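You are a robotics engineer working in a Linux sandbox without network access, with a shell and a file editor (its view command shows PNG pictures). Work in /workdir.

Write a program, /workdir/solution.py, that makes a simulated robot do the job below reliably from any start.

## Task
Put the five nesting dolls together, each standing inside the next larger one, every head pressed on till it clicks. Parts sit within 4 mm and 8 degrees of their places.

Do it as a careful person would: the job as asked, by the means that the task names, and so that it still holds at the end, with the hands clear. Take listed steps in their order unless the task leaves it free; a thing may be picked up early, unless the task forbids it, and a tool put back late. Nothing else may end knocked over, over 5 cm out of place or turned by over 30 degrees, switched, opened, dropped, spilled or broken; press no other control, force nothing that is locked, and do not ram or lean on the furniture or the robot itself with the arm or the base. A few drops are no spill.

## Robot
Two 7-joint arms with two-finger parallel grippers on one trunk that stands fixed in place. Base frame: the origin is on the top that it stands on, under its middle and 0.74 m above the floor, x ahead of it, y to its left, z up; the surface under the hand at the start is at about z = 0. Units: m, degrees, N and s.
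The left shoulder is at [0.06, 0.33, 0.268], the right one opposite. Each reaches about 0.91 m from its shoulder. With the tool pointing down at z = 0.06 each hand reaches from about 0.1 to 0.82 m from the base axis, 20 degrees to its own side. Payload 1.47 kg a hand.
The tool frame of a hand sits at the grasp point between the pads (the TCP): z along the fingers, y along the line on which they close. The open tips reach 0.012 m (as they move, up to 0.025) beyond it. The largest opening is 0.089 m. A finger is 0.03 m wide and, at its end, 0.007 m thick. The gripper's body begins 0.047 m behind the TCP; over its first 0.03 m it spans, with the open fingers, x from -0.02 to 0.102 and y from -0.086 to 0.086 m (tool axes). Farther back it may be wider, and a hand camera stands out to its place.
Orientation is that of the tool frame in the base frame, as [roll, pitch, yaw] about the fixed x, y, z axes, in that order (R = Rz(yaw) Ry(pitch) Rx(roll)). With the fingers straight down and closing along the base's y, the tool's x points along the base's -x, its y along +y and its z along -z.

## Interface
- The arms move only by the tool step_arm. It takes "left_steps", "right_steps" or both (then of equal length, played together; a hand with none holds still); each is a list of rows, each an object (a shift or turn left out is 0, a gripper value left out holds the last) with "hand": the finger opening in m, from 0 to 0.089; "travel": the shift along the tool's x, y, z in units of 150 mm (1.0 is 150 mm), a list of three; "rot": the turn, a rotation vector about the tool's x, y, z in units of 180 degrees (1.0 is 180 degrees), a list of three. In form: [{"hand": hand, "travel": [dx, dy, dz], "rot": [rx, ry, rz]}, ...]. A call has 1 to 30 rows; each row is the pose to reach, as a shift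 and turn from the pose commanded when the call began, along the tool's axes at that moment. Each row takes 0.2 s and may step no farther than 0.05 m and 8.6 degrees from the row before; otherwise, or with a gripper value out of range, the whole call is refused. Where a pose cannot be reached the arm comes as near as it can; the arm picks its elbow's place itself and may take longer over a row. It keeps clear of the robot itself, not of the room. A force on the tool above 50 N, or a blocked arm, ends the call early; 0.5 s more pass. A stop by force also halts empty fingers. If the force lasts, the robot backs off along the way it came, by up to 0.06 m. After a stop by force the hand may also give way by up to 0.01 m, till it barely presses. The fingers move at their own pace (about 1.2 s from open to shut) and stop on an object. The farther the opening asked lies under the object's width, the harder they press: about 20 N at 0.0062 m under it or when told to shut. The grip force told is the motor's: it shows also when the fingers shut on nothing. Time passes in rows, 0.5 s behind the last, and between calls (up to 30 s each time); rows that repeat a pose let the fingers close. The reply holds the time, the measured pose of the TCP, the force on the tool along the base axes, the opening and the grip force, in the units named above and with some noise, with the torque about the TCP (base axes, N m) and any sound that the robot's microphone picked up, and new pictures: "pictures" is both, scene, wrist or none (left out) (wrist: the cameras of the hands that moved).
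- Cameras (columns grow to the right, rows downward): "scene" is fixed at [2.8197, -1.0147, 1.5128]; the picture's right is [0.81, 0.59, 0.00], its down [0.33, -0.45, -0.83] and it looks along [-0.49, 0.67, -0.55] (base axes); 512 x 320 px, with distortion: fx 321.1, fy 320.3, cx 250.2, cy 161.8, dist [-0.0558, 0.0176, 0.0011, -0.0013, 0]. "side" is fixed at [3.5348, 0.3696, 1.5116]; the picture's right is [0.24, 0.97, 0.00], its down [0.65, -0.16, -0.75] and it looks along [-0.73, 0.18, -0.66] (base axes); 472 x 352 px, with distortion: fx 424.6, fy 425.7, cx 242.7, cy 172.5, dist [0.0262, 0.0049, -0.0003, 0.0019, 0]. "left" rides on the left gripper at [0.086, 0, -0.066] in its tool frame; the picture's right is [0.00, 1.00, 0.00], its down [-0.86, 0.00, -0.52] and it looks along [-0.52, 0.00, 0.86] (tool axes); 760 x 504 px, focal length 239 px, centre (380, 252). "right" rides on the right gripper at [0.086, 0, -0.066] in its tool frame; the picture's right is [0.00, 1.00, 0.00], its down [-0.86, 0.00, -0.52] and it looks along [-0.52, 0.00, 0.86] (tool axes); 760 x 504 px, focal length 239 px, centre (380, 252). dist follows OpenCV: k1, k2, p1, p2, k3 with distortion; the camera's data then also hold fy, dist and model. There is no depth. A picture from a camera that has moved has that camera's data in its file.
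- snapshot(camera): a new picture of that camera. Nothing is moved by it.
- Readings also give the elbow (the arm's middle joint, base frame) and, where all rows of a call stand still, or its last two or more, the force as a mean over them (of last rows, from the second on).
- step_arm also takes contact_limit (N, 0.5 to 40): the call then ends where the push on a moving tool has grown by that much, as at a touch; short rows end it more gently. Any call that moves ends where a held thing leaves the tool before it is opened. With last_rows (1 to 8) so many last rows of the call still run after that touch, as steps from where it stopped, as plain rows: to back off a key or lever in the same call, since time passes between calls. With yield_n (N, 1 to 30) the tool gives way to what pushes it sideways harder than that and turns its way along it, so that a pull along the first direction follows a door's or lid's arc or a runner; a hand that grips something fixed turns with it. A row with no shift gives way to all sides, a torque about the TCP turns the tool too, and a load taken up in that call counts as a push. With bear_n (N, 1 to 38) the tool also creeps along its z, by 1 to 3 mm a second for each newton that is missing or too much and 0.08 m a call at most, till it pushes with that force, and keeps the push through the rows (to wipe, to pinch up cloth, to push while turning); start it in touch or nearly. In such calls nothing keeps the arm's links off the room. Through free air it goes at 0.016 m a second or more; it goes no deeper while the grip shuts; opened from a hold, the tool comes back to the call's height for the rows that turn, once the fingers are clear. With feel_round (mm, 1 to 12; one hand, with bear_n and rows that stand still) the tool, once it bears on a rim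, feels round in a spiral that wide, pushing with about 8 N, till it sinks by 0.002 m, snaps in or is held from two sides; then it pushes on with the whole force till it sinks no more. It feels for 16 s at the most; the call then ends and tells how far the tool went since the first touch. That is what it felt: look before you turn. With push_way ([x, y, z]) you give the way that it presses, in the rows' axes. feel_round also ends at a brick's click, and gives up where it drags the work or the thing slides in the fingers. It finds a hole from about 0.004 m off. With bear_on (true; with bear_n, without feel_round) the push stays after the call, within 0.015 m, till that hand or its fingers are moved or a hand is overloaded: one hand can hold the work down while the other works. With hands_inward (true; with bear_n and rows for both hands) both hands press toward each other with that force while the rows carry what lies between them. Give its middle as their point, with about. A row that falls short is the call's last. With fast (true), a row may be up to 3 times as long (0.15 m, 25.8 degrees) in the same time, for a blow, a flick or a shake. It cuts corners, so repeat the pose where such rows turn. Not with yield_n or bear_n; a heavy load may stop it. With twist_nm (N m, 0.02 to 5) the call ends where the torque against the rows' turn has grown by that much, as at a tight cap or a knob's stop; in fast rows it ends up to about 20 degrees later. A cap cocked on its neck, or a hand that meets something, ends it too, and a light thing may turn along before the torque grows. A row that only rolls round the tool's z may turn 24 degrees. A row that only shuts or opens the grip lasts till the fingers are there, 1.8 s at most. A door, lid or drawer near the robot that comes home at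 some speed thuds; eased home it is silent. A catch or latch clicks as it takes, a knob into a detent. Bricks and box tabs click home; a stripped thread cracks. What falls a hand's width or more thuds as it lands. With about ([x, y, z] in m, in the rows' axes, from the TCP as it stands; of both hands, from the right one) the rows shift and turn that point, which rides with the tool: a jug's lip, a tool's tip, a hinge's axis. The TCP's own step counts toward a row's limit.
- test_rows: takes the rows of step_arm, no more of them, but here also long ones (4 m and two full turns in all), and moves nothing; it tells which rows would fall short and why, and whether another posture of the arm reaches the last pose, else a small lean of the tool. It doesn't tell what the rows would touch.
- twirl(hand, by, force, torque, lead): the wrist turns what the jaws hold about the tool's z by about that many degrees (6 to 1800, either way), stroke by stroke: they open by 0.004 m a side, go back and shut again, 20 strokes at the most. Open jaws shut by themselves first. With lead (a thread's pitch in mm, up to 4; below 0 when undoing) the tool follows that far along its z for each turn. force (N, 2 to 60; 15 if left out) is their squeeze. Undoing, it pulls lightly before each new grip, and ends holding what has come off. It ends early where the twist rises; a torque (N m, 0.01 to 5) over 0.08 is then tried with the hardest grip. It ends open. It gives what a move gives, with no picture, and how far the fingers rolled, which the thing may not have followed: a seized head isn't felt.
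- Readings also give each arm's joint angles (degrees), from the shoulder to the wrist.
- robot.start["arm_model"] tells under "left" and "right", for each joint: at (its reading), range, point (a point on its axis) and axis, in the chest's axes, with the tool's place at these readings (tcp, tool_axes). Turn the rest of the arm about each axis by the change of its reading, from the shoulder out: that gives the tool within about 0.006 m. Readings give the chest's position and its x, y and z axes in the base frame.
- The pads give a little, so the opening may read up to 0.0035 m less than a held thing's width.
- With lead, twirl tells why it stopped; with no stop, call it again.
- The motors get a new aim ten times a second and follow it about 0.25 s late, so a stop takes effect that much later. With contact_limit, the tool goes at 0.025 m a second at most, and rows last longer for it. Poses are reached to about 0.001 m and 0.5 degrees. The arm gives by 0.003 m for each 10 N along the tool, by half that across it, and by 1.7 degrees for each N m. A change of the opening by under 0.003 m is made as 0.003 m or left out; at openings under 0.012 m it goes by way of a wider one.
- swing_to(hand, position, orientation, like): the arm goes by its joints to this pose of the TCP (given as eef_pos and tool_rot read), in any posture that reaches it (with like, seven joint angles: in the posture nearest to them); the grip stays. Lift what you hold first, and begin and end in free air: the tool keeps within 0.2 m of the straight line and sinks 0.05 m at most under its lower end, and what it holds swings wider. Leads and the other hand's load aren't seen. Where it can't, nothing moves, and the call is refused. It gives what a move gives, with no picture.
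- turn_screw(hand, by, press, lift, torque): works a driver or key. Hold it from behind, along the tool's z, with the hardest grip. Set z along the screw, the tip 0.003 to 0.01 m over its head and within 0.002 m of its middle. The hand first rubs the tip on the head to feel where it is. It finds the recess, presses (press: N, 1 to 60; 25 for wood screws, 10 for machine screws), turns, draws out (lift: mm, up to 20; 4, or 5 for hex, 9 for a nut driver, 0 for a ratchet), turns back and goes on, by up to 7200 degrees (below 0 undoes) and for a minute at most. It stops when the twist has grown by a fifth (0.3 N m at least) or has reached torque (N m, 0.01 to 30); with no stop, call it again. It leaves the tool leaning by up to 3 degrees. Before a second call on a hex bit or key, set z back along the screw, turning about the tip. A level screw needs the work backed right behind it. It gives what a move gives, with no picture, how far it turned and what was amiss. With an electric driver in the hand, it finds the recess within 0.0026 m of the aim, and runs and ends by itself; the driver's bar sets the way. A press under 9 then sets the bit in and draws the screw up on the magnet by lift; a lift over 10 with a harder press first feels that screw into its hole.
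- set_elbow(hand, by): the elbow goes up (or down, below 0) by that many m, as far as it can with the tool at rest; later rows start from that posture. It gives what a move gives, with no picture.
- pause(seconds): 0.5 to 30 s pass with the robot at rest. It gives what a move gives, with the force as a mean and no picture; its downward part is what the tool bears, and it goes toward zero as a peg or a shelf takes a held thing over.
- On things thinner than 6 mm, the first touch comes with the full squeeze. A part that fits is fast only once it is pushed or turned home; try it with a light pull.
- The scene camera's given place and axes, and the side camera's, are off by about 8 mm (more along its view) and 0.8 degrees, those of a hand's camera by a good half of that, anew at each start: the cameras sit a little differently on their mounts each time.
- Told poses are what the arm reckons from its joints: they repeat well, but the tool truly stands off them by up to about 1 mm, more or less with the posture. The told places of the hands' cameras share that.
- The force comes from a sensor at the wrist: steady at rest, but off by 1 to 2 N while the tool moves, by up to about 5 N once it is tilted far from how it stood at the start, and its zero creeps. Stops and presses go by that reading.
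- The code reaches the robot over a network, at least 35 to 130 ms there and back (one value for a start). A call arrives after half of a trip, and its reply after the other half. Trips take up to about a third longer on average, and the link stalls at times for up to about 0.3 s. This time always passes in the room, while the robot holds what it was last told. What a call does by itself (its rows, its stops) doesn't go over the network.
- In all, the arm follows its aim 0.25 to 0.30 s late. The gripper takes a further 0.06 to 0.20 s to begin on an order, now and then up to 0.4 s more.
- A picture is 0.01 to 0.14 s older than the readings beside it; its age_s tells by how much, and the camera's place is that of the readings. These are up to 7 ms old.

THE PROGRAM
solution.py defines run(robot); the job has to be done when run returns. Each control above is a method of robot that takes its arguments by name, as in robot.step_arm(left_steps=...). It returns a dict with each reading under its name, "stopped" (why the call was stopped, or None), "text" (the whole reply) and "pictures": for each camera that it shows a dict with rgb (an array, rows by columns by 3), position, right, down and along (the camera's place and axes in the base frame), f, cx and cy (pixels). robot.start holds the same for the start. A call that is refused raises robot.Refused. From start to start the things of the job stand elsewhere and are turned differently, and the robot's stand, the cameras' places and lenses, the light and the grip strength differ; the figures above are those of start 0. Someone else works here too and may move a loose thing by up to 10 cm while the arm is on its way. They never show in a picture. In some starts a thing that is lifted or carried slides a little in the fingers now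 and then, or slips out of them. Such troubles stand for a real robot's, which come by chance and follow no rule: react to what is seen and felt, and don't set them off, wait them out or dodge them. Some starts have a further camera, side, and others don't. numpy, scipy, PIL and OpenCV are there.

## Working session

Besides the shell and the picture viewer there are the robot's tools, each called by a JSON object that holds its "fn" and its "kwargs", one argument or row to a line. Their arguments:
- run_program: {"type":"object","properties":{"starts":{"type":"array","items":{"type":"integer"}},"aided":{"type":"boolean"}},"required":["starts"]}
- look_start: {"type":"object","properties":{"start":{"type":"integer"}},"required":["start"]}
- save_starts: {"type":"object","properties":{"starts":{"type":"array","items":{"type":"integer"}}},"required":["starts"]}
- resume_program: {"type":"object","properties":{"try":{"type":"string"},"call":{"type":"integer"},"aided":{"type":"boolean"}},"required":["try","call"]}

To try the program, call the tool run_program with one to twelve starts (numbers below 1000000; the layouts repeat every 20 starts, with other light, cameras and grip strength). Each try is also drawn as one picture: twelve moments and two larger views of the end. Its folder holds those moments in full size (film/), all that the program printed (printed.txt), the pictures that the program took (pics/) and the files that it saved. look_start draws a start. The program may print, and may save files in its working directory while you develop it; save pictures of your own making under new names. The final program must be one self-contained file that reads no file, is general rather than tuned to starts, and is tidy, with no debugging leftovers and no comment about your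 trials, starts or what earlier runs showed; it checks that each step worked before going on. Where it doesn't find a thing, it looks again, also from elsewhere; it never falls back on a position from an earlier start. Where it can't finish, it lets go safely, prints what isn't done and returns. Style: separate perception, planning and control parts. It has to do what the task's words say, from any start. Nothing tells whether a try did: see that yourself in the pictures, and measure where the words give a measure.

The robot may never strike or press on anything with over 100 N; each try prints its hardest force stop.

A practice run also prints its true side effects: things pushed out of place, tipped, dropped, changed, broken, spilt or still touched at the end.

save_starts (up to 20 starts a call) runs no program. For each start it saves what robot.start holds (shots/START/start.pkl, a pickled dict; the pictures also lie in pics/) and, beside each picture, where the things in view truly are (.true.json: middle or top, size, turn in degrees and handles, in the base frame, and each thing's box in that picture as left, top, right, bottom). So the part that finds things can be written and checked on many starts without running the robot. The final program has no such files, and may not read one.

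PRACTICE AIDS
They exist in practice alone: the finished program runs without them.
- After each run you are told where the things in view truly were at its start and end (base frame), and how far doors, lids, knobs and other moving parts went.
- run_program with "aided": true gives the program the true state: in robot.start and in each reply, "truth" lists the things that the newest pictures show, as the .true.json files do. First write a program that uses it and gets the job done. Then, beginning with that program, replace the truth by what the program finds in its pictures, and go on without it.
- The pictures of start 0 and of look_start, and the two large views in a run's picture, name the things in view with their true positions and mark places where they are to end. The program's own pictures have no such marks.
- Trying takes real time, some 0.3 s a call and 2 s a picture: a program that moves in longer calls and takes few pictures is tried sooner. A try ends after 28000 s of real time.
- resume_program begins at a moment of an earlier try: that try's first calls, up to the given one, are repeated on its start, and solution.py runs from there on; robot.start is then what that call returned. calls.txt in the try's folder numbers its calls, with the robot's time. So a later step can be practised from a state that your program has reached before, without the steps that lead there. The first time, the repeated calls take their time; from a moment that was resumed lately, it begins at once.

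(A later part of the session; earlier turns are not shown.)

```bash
                options = ((grip, self.poses_for(grip, piece)) for grip in grips)
                graspable += itertools.islice((option for option in options if option[1]), 2)
        spots = self.free_spots(shape, near, 0.05)
        for tilt in (0, shape.lying_tilt):
            plans = [(grip, poses, self.placements(grip, spots, tilt)) for grip, poses in graspable
                     if abs(angle_between(grip.load.axis, -UP) - tilt) < MAX_LEAN]
            yield from sorted((plan for plan in plans if plan[2]),
                              key=lambda plan: plan[0].cost + plan[1][0][0] + plan[2][0][0])[:5]
            if piece.tilt < 45:
                break

    # ----- looking

    def survey_poses(self):
        """Groups of poses that show the table: along the board first, then farther round it."""
        along, across = self.board.axes[:, 0], self.board.axes[:, 1]
        across = across * np.sign(across @ (self.board.at - self.shoulder))
        groups = (((0, 0.05, 0), (0.16, 0.04, 0), (-0.16, 0.04, 0)),
                  ((-0.28, 0.04, 0), (-0.14, 0.15, 0), (0.14, 0.15, 0), (0.28, 0.04, 0)),
                  ((0.16, -0.08, 90), (0.16, -0.08, -90), (-0.16, -0.08, -90), (-0.16, -0.08, 90)))
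        for group in groups:
            yield [self.drawn_in(Pose(self.board.at + a * along + b * across + 0.22 * UP,
                                      tool_down(bearing(across) + twist))) for a, b, twist in group]

    def home(self, height):
        heading = bearing(self.board.at - self.shoulder)
        return Pose(self.shoulder * (1, 1, 0) + 0.37 * level(heading) + height * UP, tool_down(heading))

    def drawn_in(self, pose):
        """The pose, shifted toward the arm's easy range as far as it has to be."""
        for share in np.linspace(0, 1, 21):
            drawn = pose.shifted(share * (self.home(pose.at[2]).at - pose.at))
            if self.strain(drawn) < 0.45:
                break
        return drawn

    def calibration_poses(self):
        """Poses over the pieces with the wrist turned and leaned various ways."""
        middle = self.drawn_in(Pose(np.median([piece.middle for piece in self.pieces], 0) * (1, 1, 0) + 0.13 * UP,
                                    self.home(0).axes)).at
        heading = bearing(middle - self.shoulder)
        leans = ((-110, (0, 0, 0)), (0, (0, 25, 0)), (0, (25, 0, 0)), (0, (0, -25, 0)), (0, (-25, 0, 0)),
                 (110, (0, 0, 0)))
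        return [self.raised(Pose(middle, tool_down(heading + twist) @ turn(lean, 1)), hand_points(MAX_OPENING), 0.03)
                for twist, lean in leans]

    def inspection_poses(self, piece, heading, body):
        """Poses that show the piece from close by, the handiest first."""
        rated = []
        shifts = ((-0.07, 0), (0.01, 0), (0.07, 0), (0, 0.07), (0, -0.07), (0.13, 0))
        for twist, (rank, shift) in itertools.product(range(-180, 180, 30), enumerate(shifts)):
            axes = tool_down(heading + twist)
            pose = Pose(piece.middle * (1, 1, 0) + axes[:, :2] @ shift + (piece.highest + 0.045) * UP, axes)
            pose = self.raised(pose, body, 0.015)
            if self.strain(pose) < 1.2 and self.pillar_gap(pose.to_world(body)) > 0.02:
                rated.append((self.strain(pose) + abs(twist) / 60 + 0.15 * rank, pose))
        return [pose for _, pose in sorted(rated, key=lambda entry: entry[0])]

    # ----- ways

    @functools.cached_property
    def relief(self):
        """A map of how high things stand, widened a little."""
        heights = np.full(np.ceil((WORK_AREA[1] - WORK_AREA[0]) / self.CELL).astype(int), BOARD_TOP)
        for piece in self.pieces:
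            points = piece.surface()
            np.maximum.at(heights, self._cells(points, heights.shape), points[:, 2] + 0.001)
        return cv2.dilate(heights, cv2.getStructuringElement(cv2.MORPH_ELLIPSE, (7, 7)))

    def _cells(self, points, limits):
        cells = ((points[..., :2] - WORK_AREA[0]) / self.CELL).astype(int)
        return tuple(np.clip(cells[..., i], 0, limits[i] - 1) for i in (0, 1))

    def rise_needed(self, points):
        """How far each set of points has to rise to be over everything."""
        return np.max(self.relief[self._cells(points, self.relief.shape)] - points[..., 2], -1)

    def raised(self, pose, body, margin):
        return pose.shifted(UP * max(0, self.rise_needed(pose.to_world(body)) + margin))

    def _turns(self, start, end, shares):
        """Tool axes from one pose to another, the way round that the wrist can turn."""
        first, last = (bearing(wrist_of(pose) - self.shoulder) + self.twist(pose) for pose in (start, end))
        leans = np.outer(1 - shares, lean_of(start)) + np.outer(shares, lean_of(end))
        return np.array([turn(lean, 1) @ tool_down(first + share * (last - first))
                         for lean, share in zip(leans, shares)])

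    def routes(self, start, end, body, load=None):
        """Ways between two poses, best first: straight up, over everything, straight down.

        A load is kept low, over the board and away from open skirts, where a fall does least harm.
        """
        shares = np.linspace(0, 1, 41)
        axes = self._turns(start, end, shares)
        turned = body @ axes.transpose(0, 2, 1)
        line = np.outer(1 - shares, start.at) + np.outer(shares, end.at)
        aside = np.cross(UP, level(bearing(end.at - start.at)))
        rated = []
        for first, second in itertools.product((0, 0.04, -0.04, 0.08, -0.08, 0.13, -0.13), repeat=2):
            places = line + np.outer(np.interp(shares, (0, 0.25, 0.75, 1), (0, first, second, 0)), aside)
            rise = self.rise_needed(turned + places[:, None]) + (0.01 if load else 0.025)
            heights = places[:, 2] + (rise if load else np.maximum(rise, 0))
            places[:, 2] = ndimage.grey_closing(ndimage.maximum_filter1d(heights, 5), 9)
            risk = self._risk(places, places + axes @ load.middle if load else None)
            length = np.linalg.norm(np.gradient(places, axis=0), axis=1)
            rated.append((np.sum(length * risk) + places[:, 2].max(), places))
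        for _, places in sorted(rated, key=lambda entry: entry[0]):
            yield [Pose(*pair) for pair in zip(places, axes)] + [end]

    def _risk(self, places, loads):
        """The cost of a metre of way at each of the places."""
        risk = 1 + 200 * np.maximum(0, 0.15 - np.linalg.norm(places[:, :2], axis=1))
        for shoulder in self.shoulders:
            risk += 200 * np.maximum(0, 0.2 - np.linalg.norm((places - shoulder)[:, :2], axis=1))
        risk += 200 * np.maximum(0, np.linalg.norm((places - self.shoulder)[:, :2], axis=1) - EASY_SPAN[1])
        if loads is not None:
            risk += 40 * loads[:, 2] + 40 * np.clip(0.02 - board_depth(self.board, loads), 0, 0.1)
            for piece in self.pieces:
                if piece.shape.kind == "skirt":
                    risk += 10 * (np.linalg.norm((loads - piece.middle)[:, :2], axis=1) < piece.shape.radius + 0.015)
        return risk


E
cat > dev/p4_control.py <<'E'
# ======================================================================================
# Control
# ======================================================================================

TRAVEL_STEP, CARRY_STEP, NEAR_STEP, PRESS_STEP = 0.04, 0.02, 0.004, 0.001  # metres a row
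TOUCH_FORCE, PRESS_FORCES = 4, (12, 17, 22)  # newtons
MAX_SETBACKS, MAX_STEPS = 30, 80


class Setback(Exception):
    """A step didn't work out; the table has to be looked at anew."""


class Unreachable(Setback):
    """This arm has no way to do it."""


class Link:
    """The robot, its latest readings and what it has heard."""

    def __init__(self, robot):
        self.robot, self.readings, self.sounds = robot, robot.start, []

    def call(self, control, **arguments):
        try:
            self.readings = getattr(self.robot, control)(**arguments)
        except self.robot.Refused as refusal:
            raise Unreachable(f"{control} was refused: {refusal}") from refusal
        self.sounds += [line for line in self.readings["text"].splitlines() if line.startswith("heard")]
        return self.readings

    def heard_click(self):
        return any("snap" in line or "click" in line for line in self.sounds)


def row_between(start, pose):
    """The row that takes the tool from one pose to another."""
    return {"travel": (start.to_local(pose.at) / 0.15).tolist(),
            "rot": (Rotation.from_matrix(start.axes.T @ pose.axes).as_rotvec() / np.pi).tolist()}


def resampled(poses, step, degrees):
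    """Poses along the same way after the first, at most that far and that many degrees apart."""
    places = np.array([pose.at for pose in poses])
    turns = Rotation.from_matrix([pose.axes for pose in poses])
    efforts = np.maximum(np.linalg.norm(np.diff(places, axis=0), axis=1) / step,
                         np.degrees((turns[1:] * turns[:-1].inv()).magnitude()) / degrees)
    run = np.r_[0, np.cumsum(efforts + 1e-6)]
    marks = np.linspace(0, run[-1], int(np.ceil(run[-1])) + 1)[1:]
    places = np.stack([np.interp(marks, run, column) for column in places.T], 1)
    return [Pose(*pair) for pair in zip(places, Slerp(run, turns)(marks).as_matrix())]


class Arm:
    """One arm with its gripper and hand camera."""

    def __init__(self, link, side):
        self.link, self.side = link, side
        model = link.readings["arm_model"][side]
        self.shoulder = np.add(model["point"][0], link.readings["chest position"])
        self.joint_sense = model["axis"][0][2]
        self.mount = Mount(link.readings["pictures"][side], self.tool)
        self.grip, self.calibrated, self.parked = None, False, False

    @property
    def tool(self):
        readings = self.link.readings
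        return Pose(np.array(readings[f"{self.side}_eef_pos"]),
                    Rotation.from_euler("xyz", readings[f"{self.side}_tool_rot"], degrees=True).as_matrix())

    @property
    def opening(self):
        return self.link.readings[f"{self.side}_width"]

    @property
    def load(self):
        """The held piece in the base frame, or None."""
        return self.grip and self.grip.load.carried_by(self.tool)

    def body(self):
        """Points over the hand and what it holds, in the tool frame."""
        points = hand_points(self.opening)
        return np.vstack([points, self.grip.load.surface()]) if self.grip else points

    def _step(self, rows, **options):
        stopped = self.link.call("step_arm", **{f"{self.side}_steps": rows}, **options)["stopped"]
        if self.grip and (self.opening < 0.6 * self.grip.width or "left the tool" in (stopped or "")):
            name, self.grip = self.grip.load.shape.name, None
            raise Setback(f"the {name} slipped out of the fingers")
        return stopped

    def follow(self, *legs, step=TRAVEL_STEP, **options):
        """Goes along the legs, each a list of poses; returns whether it got to the end."""
        poses = [self.tool]
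        for leg in legs:
            poses += resampled([poses[-1], *leg], step, 7.5) + leg[-1:]
        for first in range(1, len(poses), 23):
            if self._step([row_between(self.tool, pose) for pose in poses[first:first + 23]], **options):
                return False
        return True

    def move(self, pose, step=CARRY_STEP):
        if not self.follow([pose], step=step):
            raise Setback("the arm was stopped on its way")

    def feel(self, pose, force=TOUCH_FORCE, step=NEAR_STEP):
        """Goes gently toward the pose; returns whether it touched something on the way."""
        return not self.follow([pose], step=step, contact_limit=force)

    def can_follow(self, poses):
        marks = resampled([self.tool, *poses[:-1]], 0.08, 25)[-29:] + poses[-1:]
        try:
            reply = self.link.robot.test_rows(**{f"{self.side}_steps": [row_between(self.tool, m) for m in marks]})
        except self.link.robot.Refused:
            return False
        return "fall short" not in reply["text"]

    def set_opening(self, opening):
        if opening == 0 or abs(opening - self.opening) > 0.003:
            self._step([{"hand": float(opening)}] * 3)

    def swing(self, pose):
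        """Goes by the joints, into a plain posture with the elbow up."""
        toward = bearing(pose.at - self.shoulder)
        like = [self.joint_sense * toward, -15, 0, 125, 0, 70, self.joint_sense * wrap(toward - heading_of(pose))]
        self.link.call("swing_to", hand=self.side, position=pose.at.tolist(), like=like,
                       orientation=Rotation.from_matrix(pose.axes).as_euler("xyz", degrees=True).tolist())

    def last_view(self):
        return View(self.link.readings["pictures"][self.side], self.mount, self.tool, self.opening)

    def look(self):
        self._step([{}], pictures="wrist")
        return self.last_view()


class Job:
    """Decides step by step from what is seen, and carries the steps out."""

    def __init__(self, robot):
        self.link = Link(robot)
        self.arms = [Arm(self.link, side) for side in ("left", "right")]
        self.arm = self.world = None

    # ----- the course of the job

    def run(self):
        """Returns whether the dolls were put together."""
        self.begin()
        setbacks, upset = 0, False
        for _ in range(MAX_STEPS):
            try:
                if upset:
                    self.recover()
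                upset = False
                if self.next_step():
                    return True
            except Setback as setback:
                print(f"Looking again: {setback}.")
                setbacks, upset = setbacks + 1, True
                if setbacks > MAX_SETBACKS:
                    break
        return False

    def begin(self):
        """Finds the board and takes up work with the arm that reaches it best."""
        views = [arm.last_view() for arm in self.arms]
        board = find_board(views)
        for arm, heading in itertools.product(self.arms, (40, 0)):
            if board is None:
                heading *= np.sign(arm.shoulder[1])
                arm.swing(Pose(arm.shoulder * (1, 1, 0) + 0.5 * level(heading) + 0.35 * UP, tool_down(heading)))
                views.append(arm.look())
                board = find_board(views)
        if board is None:
            raise Setback("the work board wasn't found")
        self.world = World(board)

    def next_step(self):
        """Does the next thing that is needed; returns True when nothing is left to do."""
        world = self.world
        if self.arm is None or not self.arm.calibrated:
            self.use(self.handiest(*world.board.to_world(np.outer((0.7, -0.7), (BOARD_SIZE[0], 0, 0)))))
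        doll = SHAPES[world.closed, "doll"]
        if world.closed == len(COLOURS) - 1:
            if self.inspect(doll).tilt < 4:
                return True
            return self.relocate(doll)
        skirt, head = SHAPES[world.closed + 1, "skirt"], SHAPES[world.closed + 1, "head"]
        part = head if world.holds_doll(world.pieces[skirt]) else doll
        self.use(self.handiest(world.pieces[skirt].middle, world.pieces[part].middle))
        for shape in (skirt, part):
            if self.shortfall(self.arm, world.pieces[shape].middle) > 0.025:
                return self.relocate(shape, world.board.at)
        if not self.is_ready(self.inspect(skirt)):
            return self.relocate(skirt)
        if overlap(world.pieces[doll], world.pieces[skirt]) and not world.find_one(doll, self.views):
            raise Setback(f"the {doll.name} isn't in the {skirt.name}")
        part = head if world.holds_doll(world.pieces[skirt]) else doll
        piece, grip = self.inspect(part), straight_grip(part)
        pose = self.first_reachable(self.planner(part).poses_for(grip, piece))
        if pose is None:
            return self.relocate(part)
        self.pick(piece, grip, pose)
        if part is head:
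            self.press_on(skirt)
        else:
            self.stand_in(skirt)
        return False

    def recover(self):
        """Gets clear, looks at the whole table and sets down what is still in the hand."""
        if self.arm is None or not self.arm.calibrated:
            return
        if not self.arm.grip:
            self.arm.move(self.planner().raised(self.arm.tool, self.arm.body(), 0.06))
        self.survey()
        if self.arm.grip:
            self.set_aside()

    def finish(self):
        """Lets go of what is still held and takes the hand away."""
        if self.arm is None:
            return
        try:
            if self.arm.grip:
                self.set_aside()
        except Setback:
            if self.arm.grip:
                self.arm.feel(self.arm.tool.shifted(-UP * self.arm.load.lowest))
                self.release()
        self.travel(self.planner().home(0.28))

    # ----- arms and ways

    def planner(self, *without):
        return Planner(self.arm.shoulder, [arm.shoulder for arm in self.arms], self.world.board,
                       self.world.besides(*without))

    @staticmethod
    def shortfall(arm, *points):
        """How far the worst of the points lies outside the arm's easy range; negative inside."""
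        spans = np.linalg.norm((np.array(points) - arm.shoulder)[:, :2], axis=1)
        return max(EASY_SPAN[0] - 0.05 - spans.min(), spans.max() - EASY_SPAN[1])

    def handiest(self, *points):
        if self.arm and self.shortfall(self.arm, *points) <= 0.025:
            return self.arm
        return min(self.arms, key=lambda arm: self.shortfall(arm, *points))

    def use(self, arm):
        """Parks the other arm and brings this one in, calibrating its camera the first time."""
        if arm is not self.arm:
            if self.arm:
                self.travel(self.planner().home(0.28))
            for other in self.arms:
                if other is not arm and not other.parked:
                    heading = 50 * np.sign(other.shoulder[1])
                    other.swing(Pose(other.shoulder * (1, 1, 0) + 0.42 * level(heading) + 0.4 * UP, tool_down(heading)))
                    other.parked = True
            self.arm, arm.parked = arm, False
            arm.swing(self.planner().home(0.28))
        if not arm.calibrated:
            views = [] if any(other.calibrated for other in self.arms) else self.first_look()
            views += self.look_from(self.planner().calibration_poses())
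            self.world.record(*calibrate(arm.mount, self.world.besides(), views))
            arm.calibrated = True
            self.survey(views[:3] + views[-1:] if len(views) > 6 else None)

    def first_reachable(self, rated, tries=6):
        """The best of the rated poses that the arm can truly get to, or None."""
        planner, tried = self.planner(), []
        for _, pose, *_ in rated:
            if len(tried) >= tries:
                break
            if any(angle_between(pose.axes[:, 0], other.axes[:, 0]) < 20
                   and np.linalg.norm(pose.at - other.at) < 0.02 for other in tried):
                continue
            tried.append(pose)
            if self.arm.can_follow(next(planner.routes(self.arm.tool, pose, self.arm.body()))):
                return pose
        return None

    def travel(self, pose):
        arm = self.arm
        if arm.grip:
            self.world.pieces.pop(arm.grip.load.shape, None)
        routes = self.planner().routes(arm.tool, pose, arm.body(), arm.grip and arm.grip.load)
        route = next(filter(arm.can_follow, itertools.islice(routes, 0, 12, 4)), None)
        if route is None:
            raise Unreachable("the arm has no way to a pose")
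        if not arm.follow(route[:1], route[1:-1], route[-1:], step=CARRY_STEP if arm.grip else TRAVEL_STEP):
            raise Setback("the arm was stopped on its way")

    # ----- looking

    def look(self):
        """A view of the table, with anything held blanked out."""
        view = self.arm.look()
        return view.around(self.arm.load) if self.arm.grip else view

    def look_from(self, poses, count=None):
        """Views from those of the poses that can be reached, and that differ from each other."""
        views = []
        for pose in poses:
            camera = pose.then(self.arm.mount.pose)
            if count and any(np.linalg.norm(camera.at - view.camera.at) < 0.05 for view in views):
                continue
            try:
                self.travel(pose)
            except Unreachable:
                continue
            views.append(self.look())
            if len(views) == count:
                break
        return views

    def first_look(self):
        views = []
        for poses in self.planner().survey_poses():
            views += self.look_from(poses)
            self.world.find_all(views)
            if len(self.world.pieces) > 3:
                return views
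        raise Setback("the dolls weren't found")

    def survey(self, views=None):
        """Finds the board and all pieces anew, looking from more places while any is missing."""
        groups = self.planner().survey_poses()
        first = next(groups)
        views = views or self.look_from(first)
        for more in (*groups, None):
            self.world.board = find_board(views) or self.world.board
            missing = self.world.find_all(views, self.arm.grip and self.arm.grip.load.shape)
            if not missing:
                return
            views += self.look_from(more or [])
        raise Setback("not found: " + ", ".join(shape.name for shape in missing))

    def inspect(self, shape):
        """Measures a piece from two places close by, following it if it has been moved."""
        for _ in range(3):
            expected = self.world.pieces[shape]
            rated = self.planner(shape).poses_for(straight_grip(shape), expected)
            heading = heading_of(rated[0][1]) if rated else bearing(expected.middle - self.arm.shoulder)
            self.views = self.look_from(self.planner().inspection_poses(expected, heading, self.arm.body())[:16], 2)
            if not self.views:
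                raise Unreachable(f"the {shape.name} can't be seen from close by")
            piece = self.world.find_one(shape, self.views)
            if piece is None or not all(self.world.find_one(other, self.views)
                                        for other in self.world.displaced(self.views)):
                self.survey()
            elif np.linalg.norm(piece.middle - expected.middle) < 0.02:
                return piece
        raise Setback(f"the {shape.name} doesn't stay where it was seen")

    def is_ready(self, skirt):
        """Whether a doll can be put into the skirt, and its head pressed on, where it stands."""
        size = skirt.shape.size
        parts = SHAPES[size - 1, "doll"], SHAPES[size, "head"]
        planner = self.planner(skirt.shape, parts[0])
        return planner.stands_firm(skirt) and all(
            self.first_reachable(self.planner(skirt.shape, parts[0], part).poses_for(
                straight_grip(part), seated(part, standing(skirt.shape, skirt.foot))), 3) for part in parts)

    def check_load(self, view):
        """Measures how the load sits in the fingers now."""
        grip, tool, expected = self.arm.grip, view.tool, self.arm.grip.load.carried_by(view.tool)
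        matcher = Matcher(grip.load.shape.size, [view])
        loose = stiffness((0.003, 0.0005, 0.003), (1, 10, 1), tool.axes)
        fits = [fit_piece(start, [view], trust=loose) for start in (expected, matcher.climb(expected))]
        piece = fits[1] if matcher.score(fits[1]) > 1.08 * matcher.score(fits[0]) else fits[0]
        if matcher.quality(piece)[0] < GOOD_MATCH:
            raise Setback(f"the {piece.shape.name} doesn't sit in the fingers as it should")
        ends = np.array([piece.foot, piece.point_at(1), expected.foot, expected.point_at(1)])
        pixels = view.project(ends)
        if np.linalg.norm(pixels[:2] - pixels[2:], axis=1).max() < 2.5:
            piece = fit_piece(expected, [view], trust=stiffness((0.001, 0.001, 0.00002), 0.05, tool.axes))
        self.arm.grip = Grip(piece.carried_by(tool.inverse()), grip.width)

    def check_skirt(self, shape, view):
        """Measures where the skirt stands now, seen past the load; None if it has gone."""
        skirt, others = self.world.pieces[shape], self.world.besides(shape)
        view = view.around(self.arm.load)
        found = fit_piece(skirt, [view], others, stiffness((0.0005, 0.0005, 0.00002), 0.05))
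        matcher = Matcher(shape.size, [view])
        if (matcher.quality(found, others)[0] < GOOD_MATCH
                or np.linalg.norm(found.middle - skirt.middle) > 0.002):
            return None
        return found

    # ----- handling

    def pick(self, piece, grip, pose):
        arm = self.arm
        arm.move(self.planner().raised(arm.tool, hand_points(grip.opening), 0.02))
        arm.set_opening(grip.opening)
        self.travel(backed_off(pose, grip))
        view, others = arm.look(), self.world.besides(piece.shape)
        again = fit_piece(piece, [view], others, stiffness((0.002, 0.002, 0.00005), 0.2))
        if (Matcher(piece.shape.size, [view]).quality(again, others)[0] < GOOD_MATCH / 2
                or np.linalg.norm(again.middle - piece.middle) > 0.0025 or self.world.displaced([view])):
            raise Setback(f"things have moved round the {piece.shape.name}")
        if arm.feel(pose) and np.linalg.norm(arm.tool.at - pose.at) > 0.002:
            arm.move(backed_off(pose, grip))
            raise Setback(f"the fingers touched something on their way to the {piece.shape.name}")
        held = piece.carried_by(arm.tool.inverse())
        arm.set_opening(0)
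        if not -0.0035 < arm.opening - grip.width < 0.004:
            arm.set_opening(min(MAX_OPENING, max(grip.opening, arm.opening + 0.01)))
            arm.move(backed_off(pose, grip))
            raise Setback(f"the fingers didn't close on the {piece.shape.name} as planned")
        arm.grip = Grip(Piece(piece.shape, held.middle * (1, 0, 1), unit(held.axis * (1, 0, 1))), grip.width)
        del self.world.pieces[piece.shape]

    def release(self):
        arm, grip = self.arm, self.arm.grip
        self.world.record(arm.load)
        arm.grip = None
        arm.set_opening(grip.opening)
        arm.move(backed_off(arm.tool, grip))

    def put_down(self, placements):
        """Sets the load down by the first of the placements that can be reached."""
        pose = self.first_reachable(placements)
        if pose is None:
            raise Unreachable(f"there is no place for the {self.arm.grip.load.shape.name}")
        goal = next(goal for _, other, goal in placements if other is pose)
        self.travel(pose.shifted(0.012 * UP))
        view = self.arm.look()
        self.check_load(view)
        if self.world.displaced([view.around(self.arm.load)]):
            raise Setback("things have moved on the table")
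        righted = aligned(pose, self.arm.grip.load, goal)
        if self.planner().cost(righted, self.arm.grip.opening) < np.inf:
            pose = righted
            self.arm.feel(pose.shifted(0.006 * UP))
        self.arm.feel(pose.shifted(-0.001 * UP), step=1.5 * PRESS_STEP)
        self.release()

    def set_aside(self):
        planner, grip = self.planner(), self.arm.grip
        spots = planner.free_spots(grip.load.shape, self.arm.tool.at, 0.03)
        self.put_down(planner.placements(grip, spots) or planner.placements(grip, spots, grip.load.shape.lying_tilt))

    def relocate(self, shape, near=None):
        """Stands a piece on a free spot of the board, with either arm; else clears the way to it."""
        place = self.world.pieces[shape].middle
        neighbours = sorted((piece for piece in self.world.besides(shape)
                             if np.linalg.norm(piece.middle - place) < 0.12),
                            key=lambda piece: np.linalg.norm(piece.middle - place))
        first = self.handiest(place)
        arms = [first] + [arm for arm in self.arms if arm is not first and self.shortfall(arm, place) < 0.1]
        for moved, arm in itertools.product([shape] + [piece.shape for piece in neighbours], arms):
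            self.use(arm)
            try:
                piece = self.inspect(moved)
            except Unreachable:
                continue
            if moved is not shape:
                near = piece.middle + 0.08 * unit(piece.middle - place)
            if self.try_relocating(piece, piece.middle if near is None else near):
                return
        raise Setback(f"the {shape.name} can't be grasped where it is")

    def try_relocating(self, piece, near):
        doll = SHAPES[self.world.closed, "doll"]
        riders = [doll] if piece.shape.kind == "skirt" and self.world.holds_doll(piece) else []
        for grip, poses, placements in self.planner(piece.shape, *riders).relocations(piece, near):
            pose = self.first_reachable(poses, 4)
            if pose and self.first_reachable(placements):
                self.pick(piece, grip, pose)
                for rider in riders:
                    del self.world.pieces[rider]
                self.put_down(placements)
                self.world.record(*(seated(rider, self.world.pieces[piece.shape]) for rider in riders))
                return True
        return False

    def bring_over(self, shape):
        """Brings the load to just over the skirt's rim, lined up; returns the pose that seats it."""
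        arm, part = self.arm, self.arm.grip.load.shape
        inner = SHAPES[shape.size - 1, "doll"]
        for _ in range(4):
            pose = self.line_up(shape, inner)
            if pose:
                return pose
            skirt = self.inspect(shape)
            if part is not inner:
                self.world.find_one(inner, self.views)
            if not self.planner().stands_firm(skirt) or (part is not inner and not self.world.holds_doll(skirt)):
                break
        raise Setback(f"the {shape.name} isn't ready for the {part.name}")

    def line_up(self, shape, inner):
        arm, part, skirt = self.arm, self.arm.grip.load.shape, self.world.pieces[shape]

        def goal_on(piece):
            return seated(part, standing(shape, piece.point_at(SEAM) - UP * shape.z_at(SEAM)))

        goal = goal_on(skirt)
        pose = self.first_reachable(self.planner(shape, inner).poses_for(straight_grip(part), goal))
        if pose is None:
            raise Unreachable(f"there is no room over the {shape.name}")
        rim = skirt.highest - goal.foot[2]
        top = rim if part is inner else seated(inner, skirt).highest - goal.foot[2]
        self.travel(aligned(pose, arm.grip.load, goal).shifted(UP * (top + 0.012)))
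        for height in (top + 0.006, rim + 0.003, rim + 0.003, rim + 0.003):
            view = arm.look()
            self.check_load(view)
            skirt = self.check_skirt(shape, view)
            if skirt is None:
                return None
            seat = aligned(pose, arm.grip.load, goal_on(skirt))
            over = seat.shifted(UP * height)
            if height < top + 0.006 and np.linalg.norm((over.at - arm.tool.at) * (1, 1, 0.2)) < 0.0006:
                break
            if arm.feel(over) or (height > rim + 0.003 and arm.feel(seat.shifted(UP * (rim + 0.003)))):
                return None
        return seat

    def stand_in(self, shape):
        """Lowers the held doll onto the floor of the skirt and lets go."""
        seat = self.bring_over(shape)
        tips_over_rim = seat.at[2] - tip_reach(self.arm.opening) - self.world.pieces[shape].highest
        end = seat.shifted(UP * max(-0.001, 0.001 - tips_over_rim))
        self.arm.feel(end.shifted(0.005 * UP), step=0.003) or self.arm.feel(end, step=PRESS_STEP)
        if self.arm.tool.at[2] > end.at[2] + 0.005:
            self.arm.move(self.planner().raised(self.arm.tool, self.arm.body(), 0.01), NEAR_STEP)
            raise Setback(f"the doll didn't go down into the {shape.name}")
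        self.release()

    def press_on(self, shape):
        """Presses the held head onto the skirt until it clicks, and lets go."""
        arm = self.arm
        for force in PRESS_FORCES:
            seat = self.bring_over(shape)
            self.link.sounds.clear()
            try:
                arm.feel(seat.shifted(-UP * (0.003 + 0.0005 * force)), force, PRESS_STEP)
                if self.link.heard_click():
                    self.release()
                    return
            finally:
                if self.link.heard_click():
                    self.world.record_closed(self.world.pieces[shape])
            arm.move(seat.shifted(UP * 0.012), NEAR_STEP)
        raise Setback(f"the head didn't click onto the {shape.name}")


def run(robot):
    job, done = Job(robot), False
    try:
        done = job.run()
        job.finish()
    except Setback as setback:
        print(f"Stopped: {setback}.")
    if done:
        print("All five dolls are nested and every head has clicked on.")
    else:
        closed = job.world.closed if job.world else 0
        print("Not done: " + (", ".join(f"the {colour} doll isn't filled and closed" for colour in COLOURS[closed + 1:])
                              or "the closed doll wasn't seen standing upright") + ".")
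E
sed -i 's/^from scipy.spatial.transform import Rotation$/from scipy.spatial.transform import Rotation, Slerp/' dev/p1_model.py
cat > dev/p9_debug.py <<'E'


# ---- development logging (not part of the final program)
import pickle, time, traceback, builtins
np.set_printoptions(precision=1, suppress=True, linewidth=200)
_L = open('log.txt', 'w'); _R = []; _T = {}; _run = run; _n = [0]
def dbg(*a): builtins.print(*a, file=_L, flush=True)
def print(*a): builtins.print(*a); dbg('!!', *a)
def tname(s):
    return 'orange baby doll' if s.size == 0 else f'{COLOURS[s.size]} doll {"head" if s.kind == "doll" else s.kind}'
def fmt(p):
    if isinstance(p, Shape): return p.name
    if isinstance(p, Pose): return f'<{p.at*1e3} h{heading_of(p):.0f} l{np.linalg.norm(lean_of(p)):.0f}>'
    if isinstance(p, Grip): return f'grip(p{angle_between(p.load.axis,-UP):.0f} foot{p.load.foot*1e3})'
    if isinstance(p, Arm): return p.side
    if isinstance(p, list): return '[' + ','.join(fmt(x) for x in p if isinstance(x, Shape)) + f']#{len(p)}'
    if isinstance(p, View): return 'view'
    if not isinstance(p, Piece): return str(p)
    t = _T.get(tname(p.shape)); m = p.point_at(0.71) if p.shape.kind == 'doll' and p.shape.size else p.middle
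    return f'{p.shape.name}{p.middle*1e3} t{p.tilt:.1f}' + (f' (err{(m-t["centre"])*1e3} T{t["tilt"]})' if t else '')
def _trace(cls, name, after=None):
    f = getattr(cls, name)
    def g(self, *a, **k):
        if after is None: dbg(f'#{_n[0]}', name, *map(fmt, a))
        r = f(self, *a, **k)
        if after: dbg(f'#{_n[0]}   ', name, '->', after(self, r))
        return r
    setattr(cls, name, g)
for _m in 'use survey inspect pick release put_down relocate stand_in press_on recover'.split(): _trace(Job, _m)
_trace(World, 'find_one', lambda s, r: fmt(r)); _trace(Job, 'check_skirt', lambda s, r: fmt(r))
_trace(World, 'find_all', lambda s, r: 'missing ' + fmt(r) + ' board ' + fmt(s.board) + ''.join('\n        ' + fmt(p) for p in s.pieces.values()))
_trace(Job, 'check_load', lambda s, r: fmt(s.arm.grip) + ' ' + fmt(s.arm.load))
_d = World.displaced
def _disp(s, v):
    r = _d(s, v)
    if r: dbg('    displaced', fmt(r))
    return r
World.displaced = _disp
class _Rob:
    def __init__(s, robot): s.r = robot; s.start = robot.start; s.Refused = robot.Refused
    def __getattr__(s, name):
        def f(**k):
            r = getattr(s.r, name)(**k); _n[0] += 1
            for t in r.get('truth') or []: _T[t['name']] = t
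            if name == 'test_rows':
                if 'short' in r['text']: dbg('      test:', r['text'][:200])
                return r
            h = k.get('hand') or ('left' if 'left_steps' in k else 'right')
            heard = [l for l in r['text'].splitlines() if l.startswith('heard')]
            if r['stopped'] or heard or k.get('contact_limit', 0) > 5:
                dbg(f'#{_n[0]}      t{r["time_s"]}', r[h+'_eef_pos'], 'F', r[h+'_contact_force'], 'w', r[h+'_width'], r[h+'_grip_force'], (r['stopped'] or '')[:90], heard, [int(q) for q in r[h+'_joint angles']])
            if r['pictures']:
                j = _J[0]; a = next(a for a in j.arms if a.side == h)
                pk = lambda p: ((p.shape.size, p.shape.kind), p.middle, p.axis)
                _R.append(dict(n=_n[0], h=h, r={k: v for k, v in r.items() if k != 'pictures'}, mount=(a.mount.pose.at, a.mount.pose.axes),
                    pic={k: v for k, v in r['pictures'][h].items() if k != 'rgb'}, closed=j.world and j.world.closed, board=j.world and (j.world.board.at, j.world.board.axes),
                    pieces=j.world and [pk(p) for p in j.world.pieces.values()], grip=a.grip and (pk(a.grip.load), a.grip.width)))
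            return r
        return f
_J = []; _i = Job.__init__
def _init(s, robot): _J.append(s); _i(s, robot)
Job.__init__ = _init
def run(robot):
    t0 = time.time()
    try: _run(_Rob(robot))
    except Exception: dbg(traceback.format_exc()); raise
    finally:
        pickle.dump(_R, open('log.pkl', 'wb')); dbg('real %.0f cpu %.0f pictures %d' % (time.time()-t0, time.process_time(), len(_R)))
E
cat > build.sh <<'E'
#!/bin/sh
cd /workdir; cat dev/p1_model.py dev/p2_perception.py dev/p3_planning.py dev/p4_control.py > dev/core.py
cat dev/core.py "$@" > solution.py; python3 -m py_compile solution.py
E
chmod +x build.sh; ./build.sh dev/p9_debug.py; cat > dev/t3.py <<'E'
import sys,pickle,time;sys.path[:0]=['.','dev']
from core import *
from tr import truth
class R:pass
for s in range(20):
    r=R();r.start=pickle.load(open(f'shots/{s}/start.pkl','rb'));j=Job(r);t0=time.time();b=find_board([a.last_view() for a in j.arms]);t=truth(s)['brown work board']
    print(s,b and (np.round((b.at-t['centre'])*1e3)[:2].tolist(),round((bearing(b.axes[:,0])-t['yaw']+90)%180-90,1)),end='; ')
print(time.time()-t0)
E
python3 dev/t3.py
```

```text
0 ([-0.0, -0.0], -0.3); 1 ([-2.0, 5.0], -1.8); 2 ([6.0, 2.0], -0.8); 3 ([-2.0, 6.0], -0.2); 4 ([2.0, 2.0], 0.3); 5 ([1.0, 1.0], -0.3); 6 ([3.0, -2.0], -0.6); 7 ([1.0, -5.0], 0.0); 8 ([3.0, -4.0], -0.1); 9 ([2.0, 1.0], 0.1); 10 ([1.0, 2.0], 0.3); 11 ([5.0, 3.0], -0.0); 12 ([2.0, 12.0], -0.3); 13 ([2.0, 1.0], -0.2); 14 ([-0.0, 3.0], 0.2); 15 ([-3.0, 3.0], 0.6); 16 ([2.0, -7.0], -0.1); 17 ([-5.0, 3.0], -0.3); 18 ([-1.0, 5.0], 0.1); 19 ([-1.0, -1.0], -0.9); 0.44394373893737793
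```

{"fn": "run_program", "kwargs": {
  "starts": [13],
  "aided": true
}}

```text
start 13: the program ran to its end; ended at 2659 s after 1642 calls; force stops 0; side effects: none; picture: runs/008_start13/film.png
truly, at the start (base frame, m): red doll skirt middle [0.403, -0.092, 0.036], turned 171.0 degrees; blue doll skirt middle [0.491, -0.301, 0.029], turned 135.0 degrees; green doll skirt middle [0.285, 0.15, 0.021], turned -10.0 degrees; yellow doll skirt middle [0.549, -0.161, 0.02], turned 23.0 degrees; orange baby doll middle [0.477, -0.143, 0.022], turned -136.0 degrees; yellow doll head middle [0.44, -0.207, 0.021], turned -128.0 degrees; green doll head middle [0.553, -0.252, 0.027], turned -29.0 degrees; blue doll head middle [0.373, 0.049, 0.034], turned -60.0 degrees; red doll head middle [0.249, 0.035, 0.043], turned 107.0 degrees; brown work board middle [0.392, -0.117, 0.004], turned 135.0 degrees
truly, at the end (base frame, m): red doll skirt middle [0.403, -0.092, 0.036], turned 171.0 degrees; blue doll skirt middle [0.491, -0.301, 0.029], turned 135.0 degrees; green doll skirt middle [0.285, 0.15, 0.021], turned -10.0 degrees; yellow doll skirt middle [0.587, -0.231, 0.02], turned 27.0 degrees; orange baby doll middle [0.586, -0.231, 0.026], turned -137.0 degrees; yellow doll head middle [0.44, -0.207, 0.021], turned -128.0 degrees; green doll head middle [0.553, -0.252, 0.027], turned -29.0 degrees; blue doll head middle [0.373, 0.049, 0.034], turned -60.0 degrees; red doll head middle [0.249, 0.035, 0.043], turned 107.0 degrees; brown work board middle [0.392, -0.117, 0.004], turned 135.0 degrees
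Looking again: the yellow skirt doesn't stay where it was seen.
Looking again: the yellow skirt doesn't stay where it was seen.
Looking again: the yellow skirt doesn't stay where it was seen.
Looking again: the yellow skirt doesn't stay where it was seen.
Looking again: the yellow skirt doesn't stay where it was seen.
Looking again: the yellow skirt doesn't stay where it was seen.
Looking again: the yellow skirt doesn't stay where it was seen.
Looking again: the yellow skirt doesn't stay where it was seen.
Looking again: the yellow skirt doesn't stay where it was seen.
Looking again: the yellow skirt doesn't stay where it was seen.
Looking again: the yellow skirt doesn't stay where it was seen.
Looking again: the yellow skirt doesn't stay where it was seen.
Looking again: the yellow skirt doesn't stay where it was seen.
Looking again: the yellow skirt doesn't stay where it was seen.
Looking again: the yellow skirt doesn't stay where it was seen.
Looking again: the yellow skirt doesn't stay where it was seen.
Looking again: the yellow skirt doesn't stay where it was seen.
Looking again: the yellow skirt doesn't stay where it was seen.
Looking again: the yellow skirt doesn't stay where it was seen.
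Looking again: the yellow skirt doesn't stay where it was seen.
Looking again: the yellow skirt doesn't stay where it was seen.
Looking again: the yellow skirt doesn't stay where it was seen.
Looking again: the yellow skirt doesn't stay where it was seen.
Looking again: the yellow skirt doesn't stay where it was seen.
Looking again: the yellow skirt doesn't stay where it was seen.
Looking again: the yellow skirt doesn't stay where it was seen.
Looking again: the yellow skirt doesn't stay where it was seen.
Looking again: the yellow skirt doesn't stay where it was seen.
Looking again: the yellow skirt doesn't stay where it was seen.
Looking again: the yellow skirt doesn't stay where it was seen.
Looking again: the yellow skirt doesn't stay where it was seen.
Not done: the yellow doll isn't filled and closed, the green doll isn't filled and closed, the blue doll isn't filled and closed, the red doll isn't filled and closed.
```

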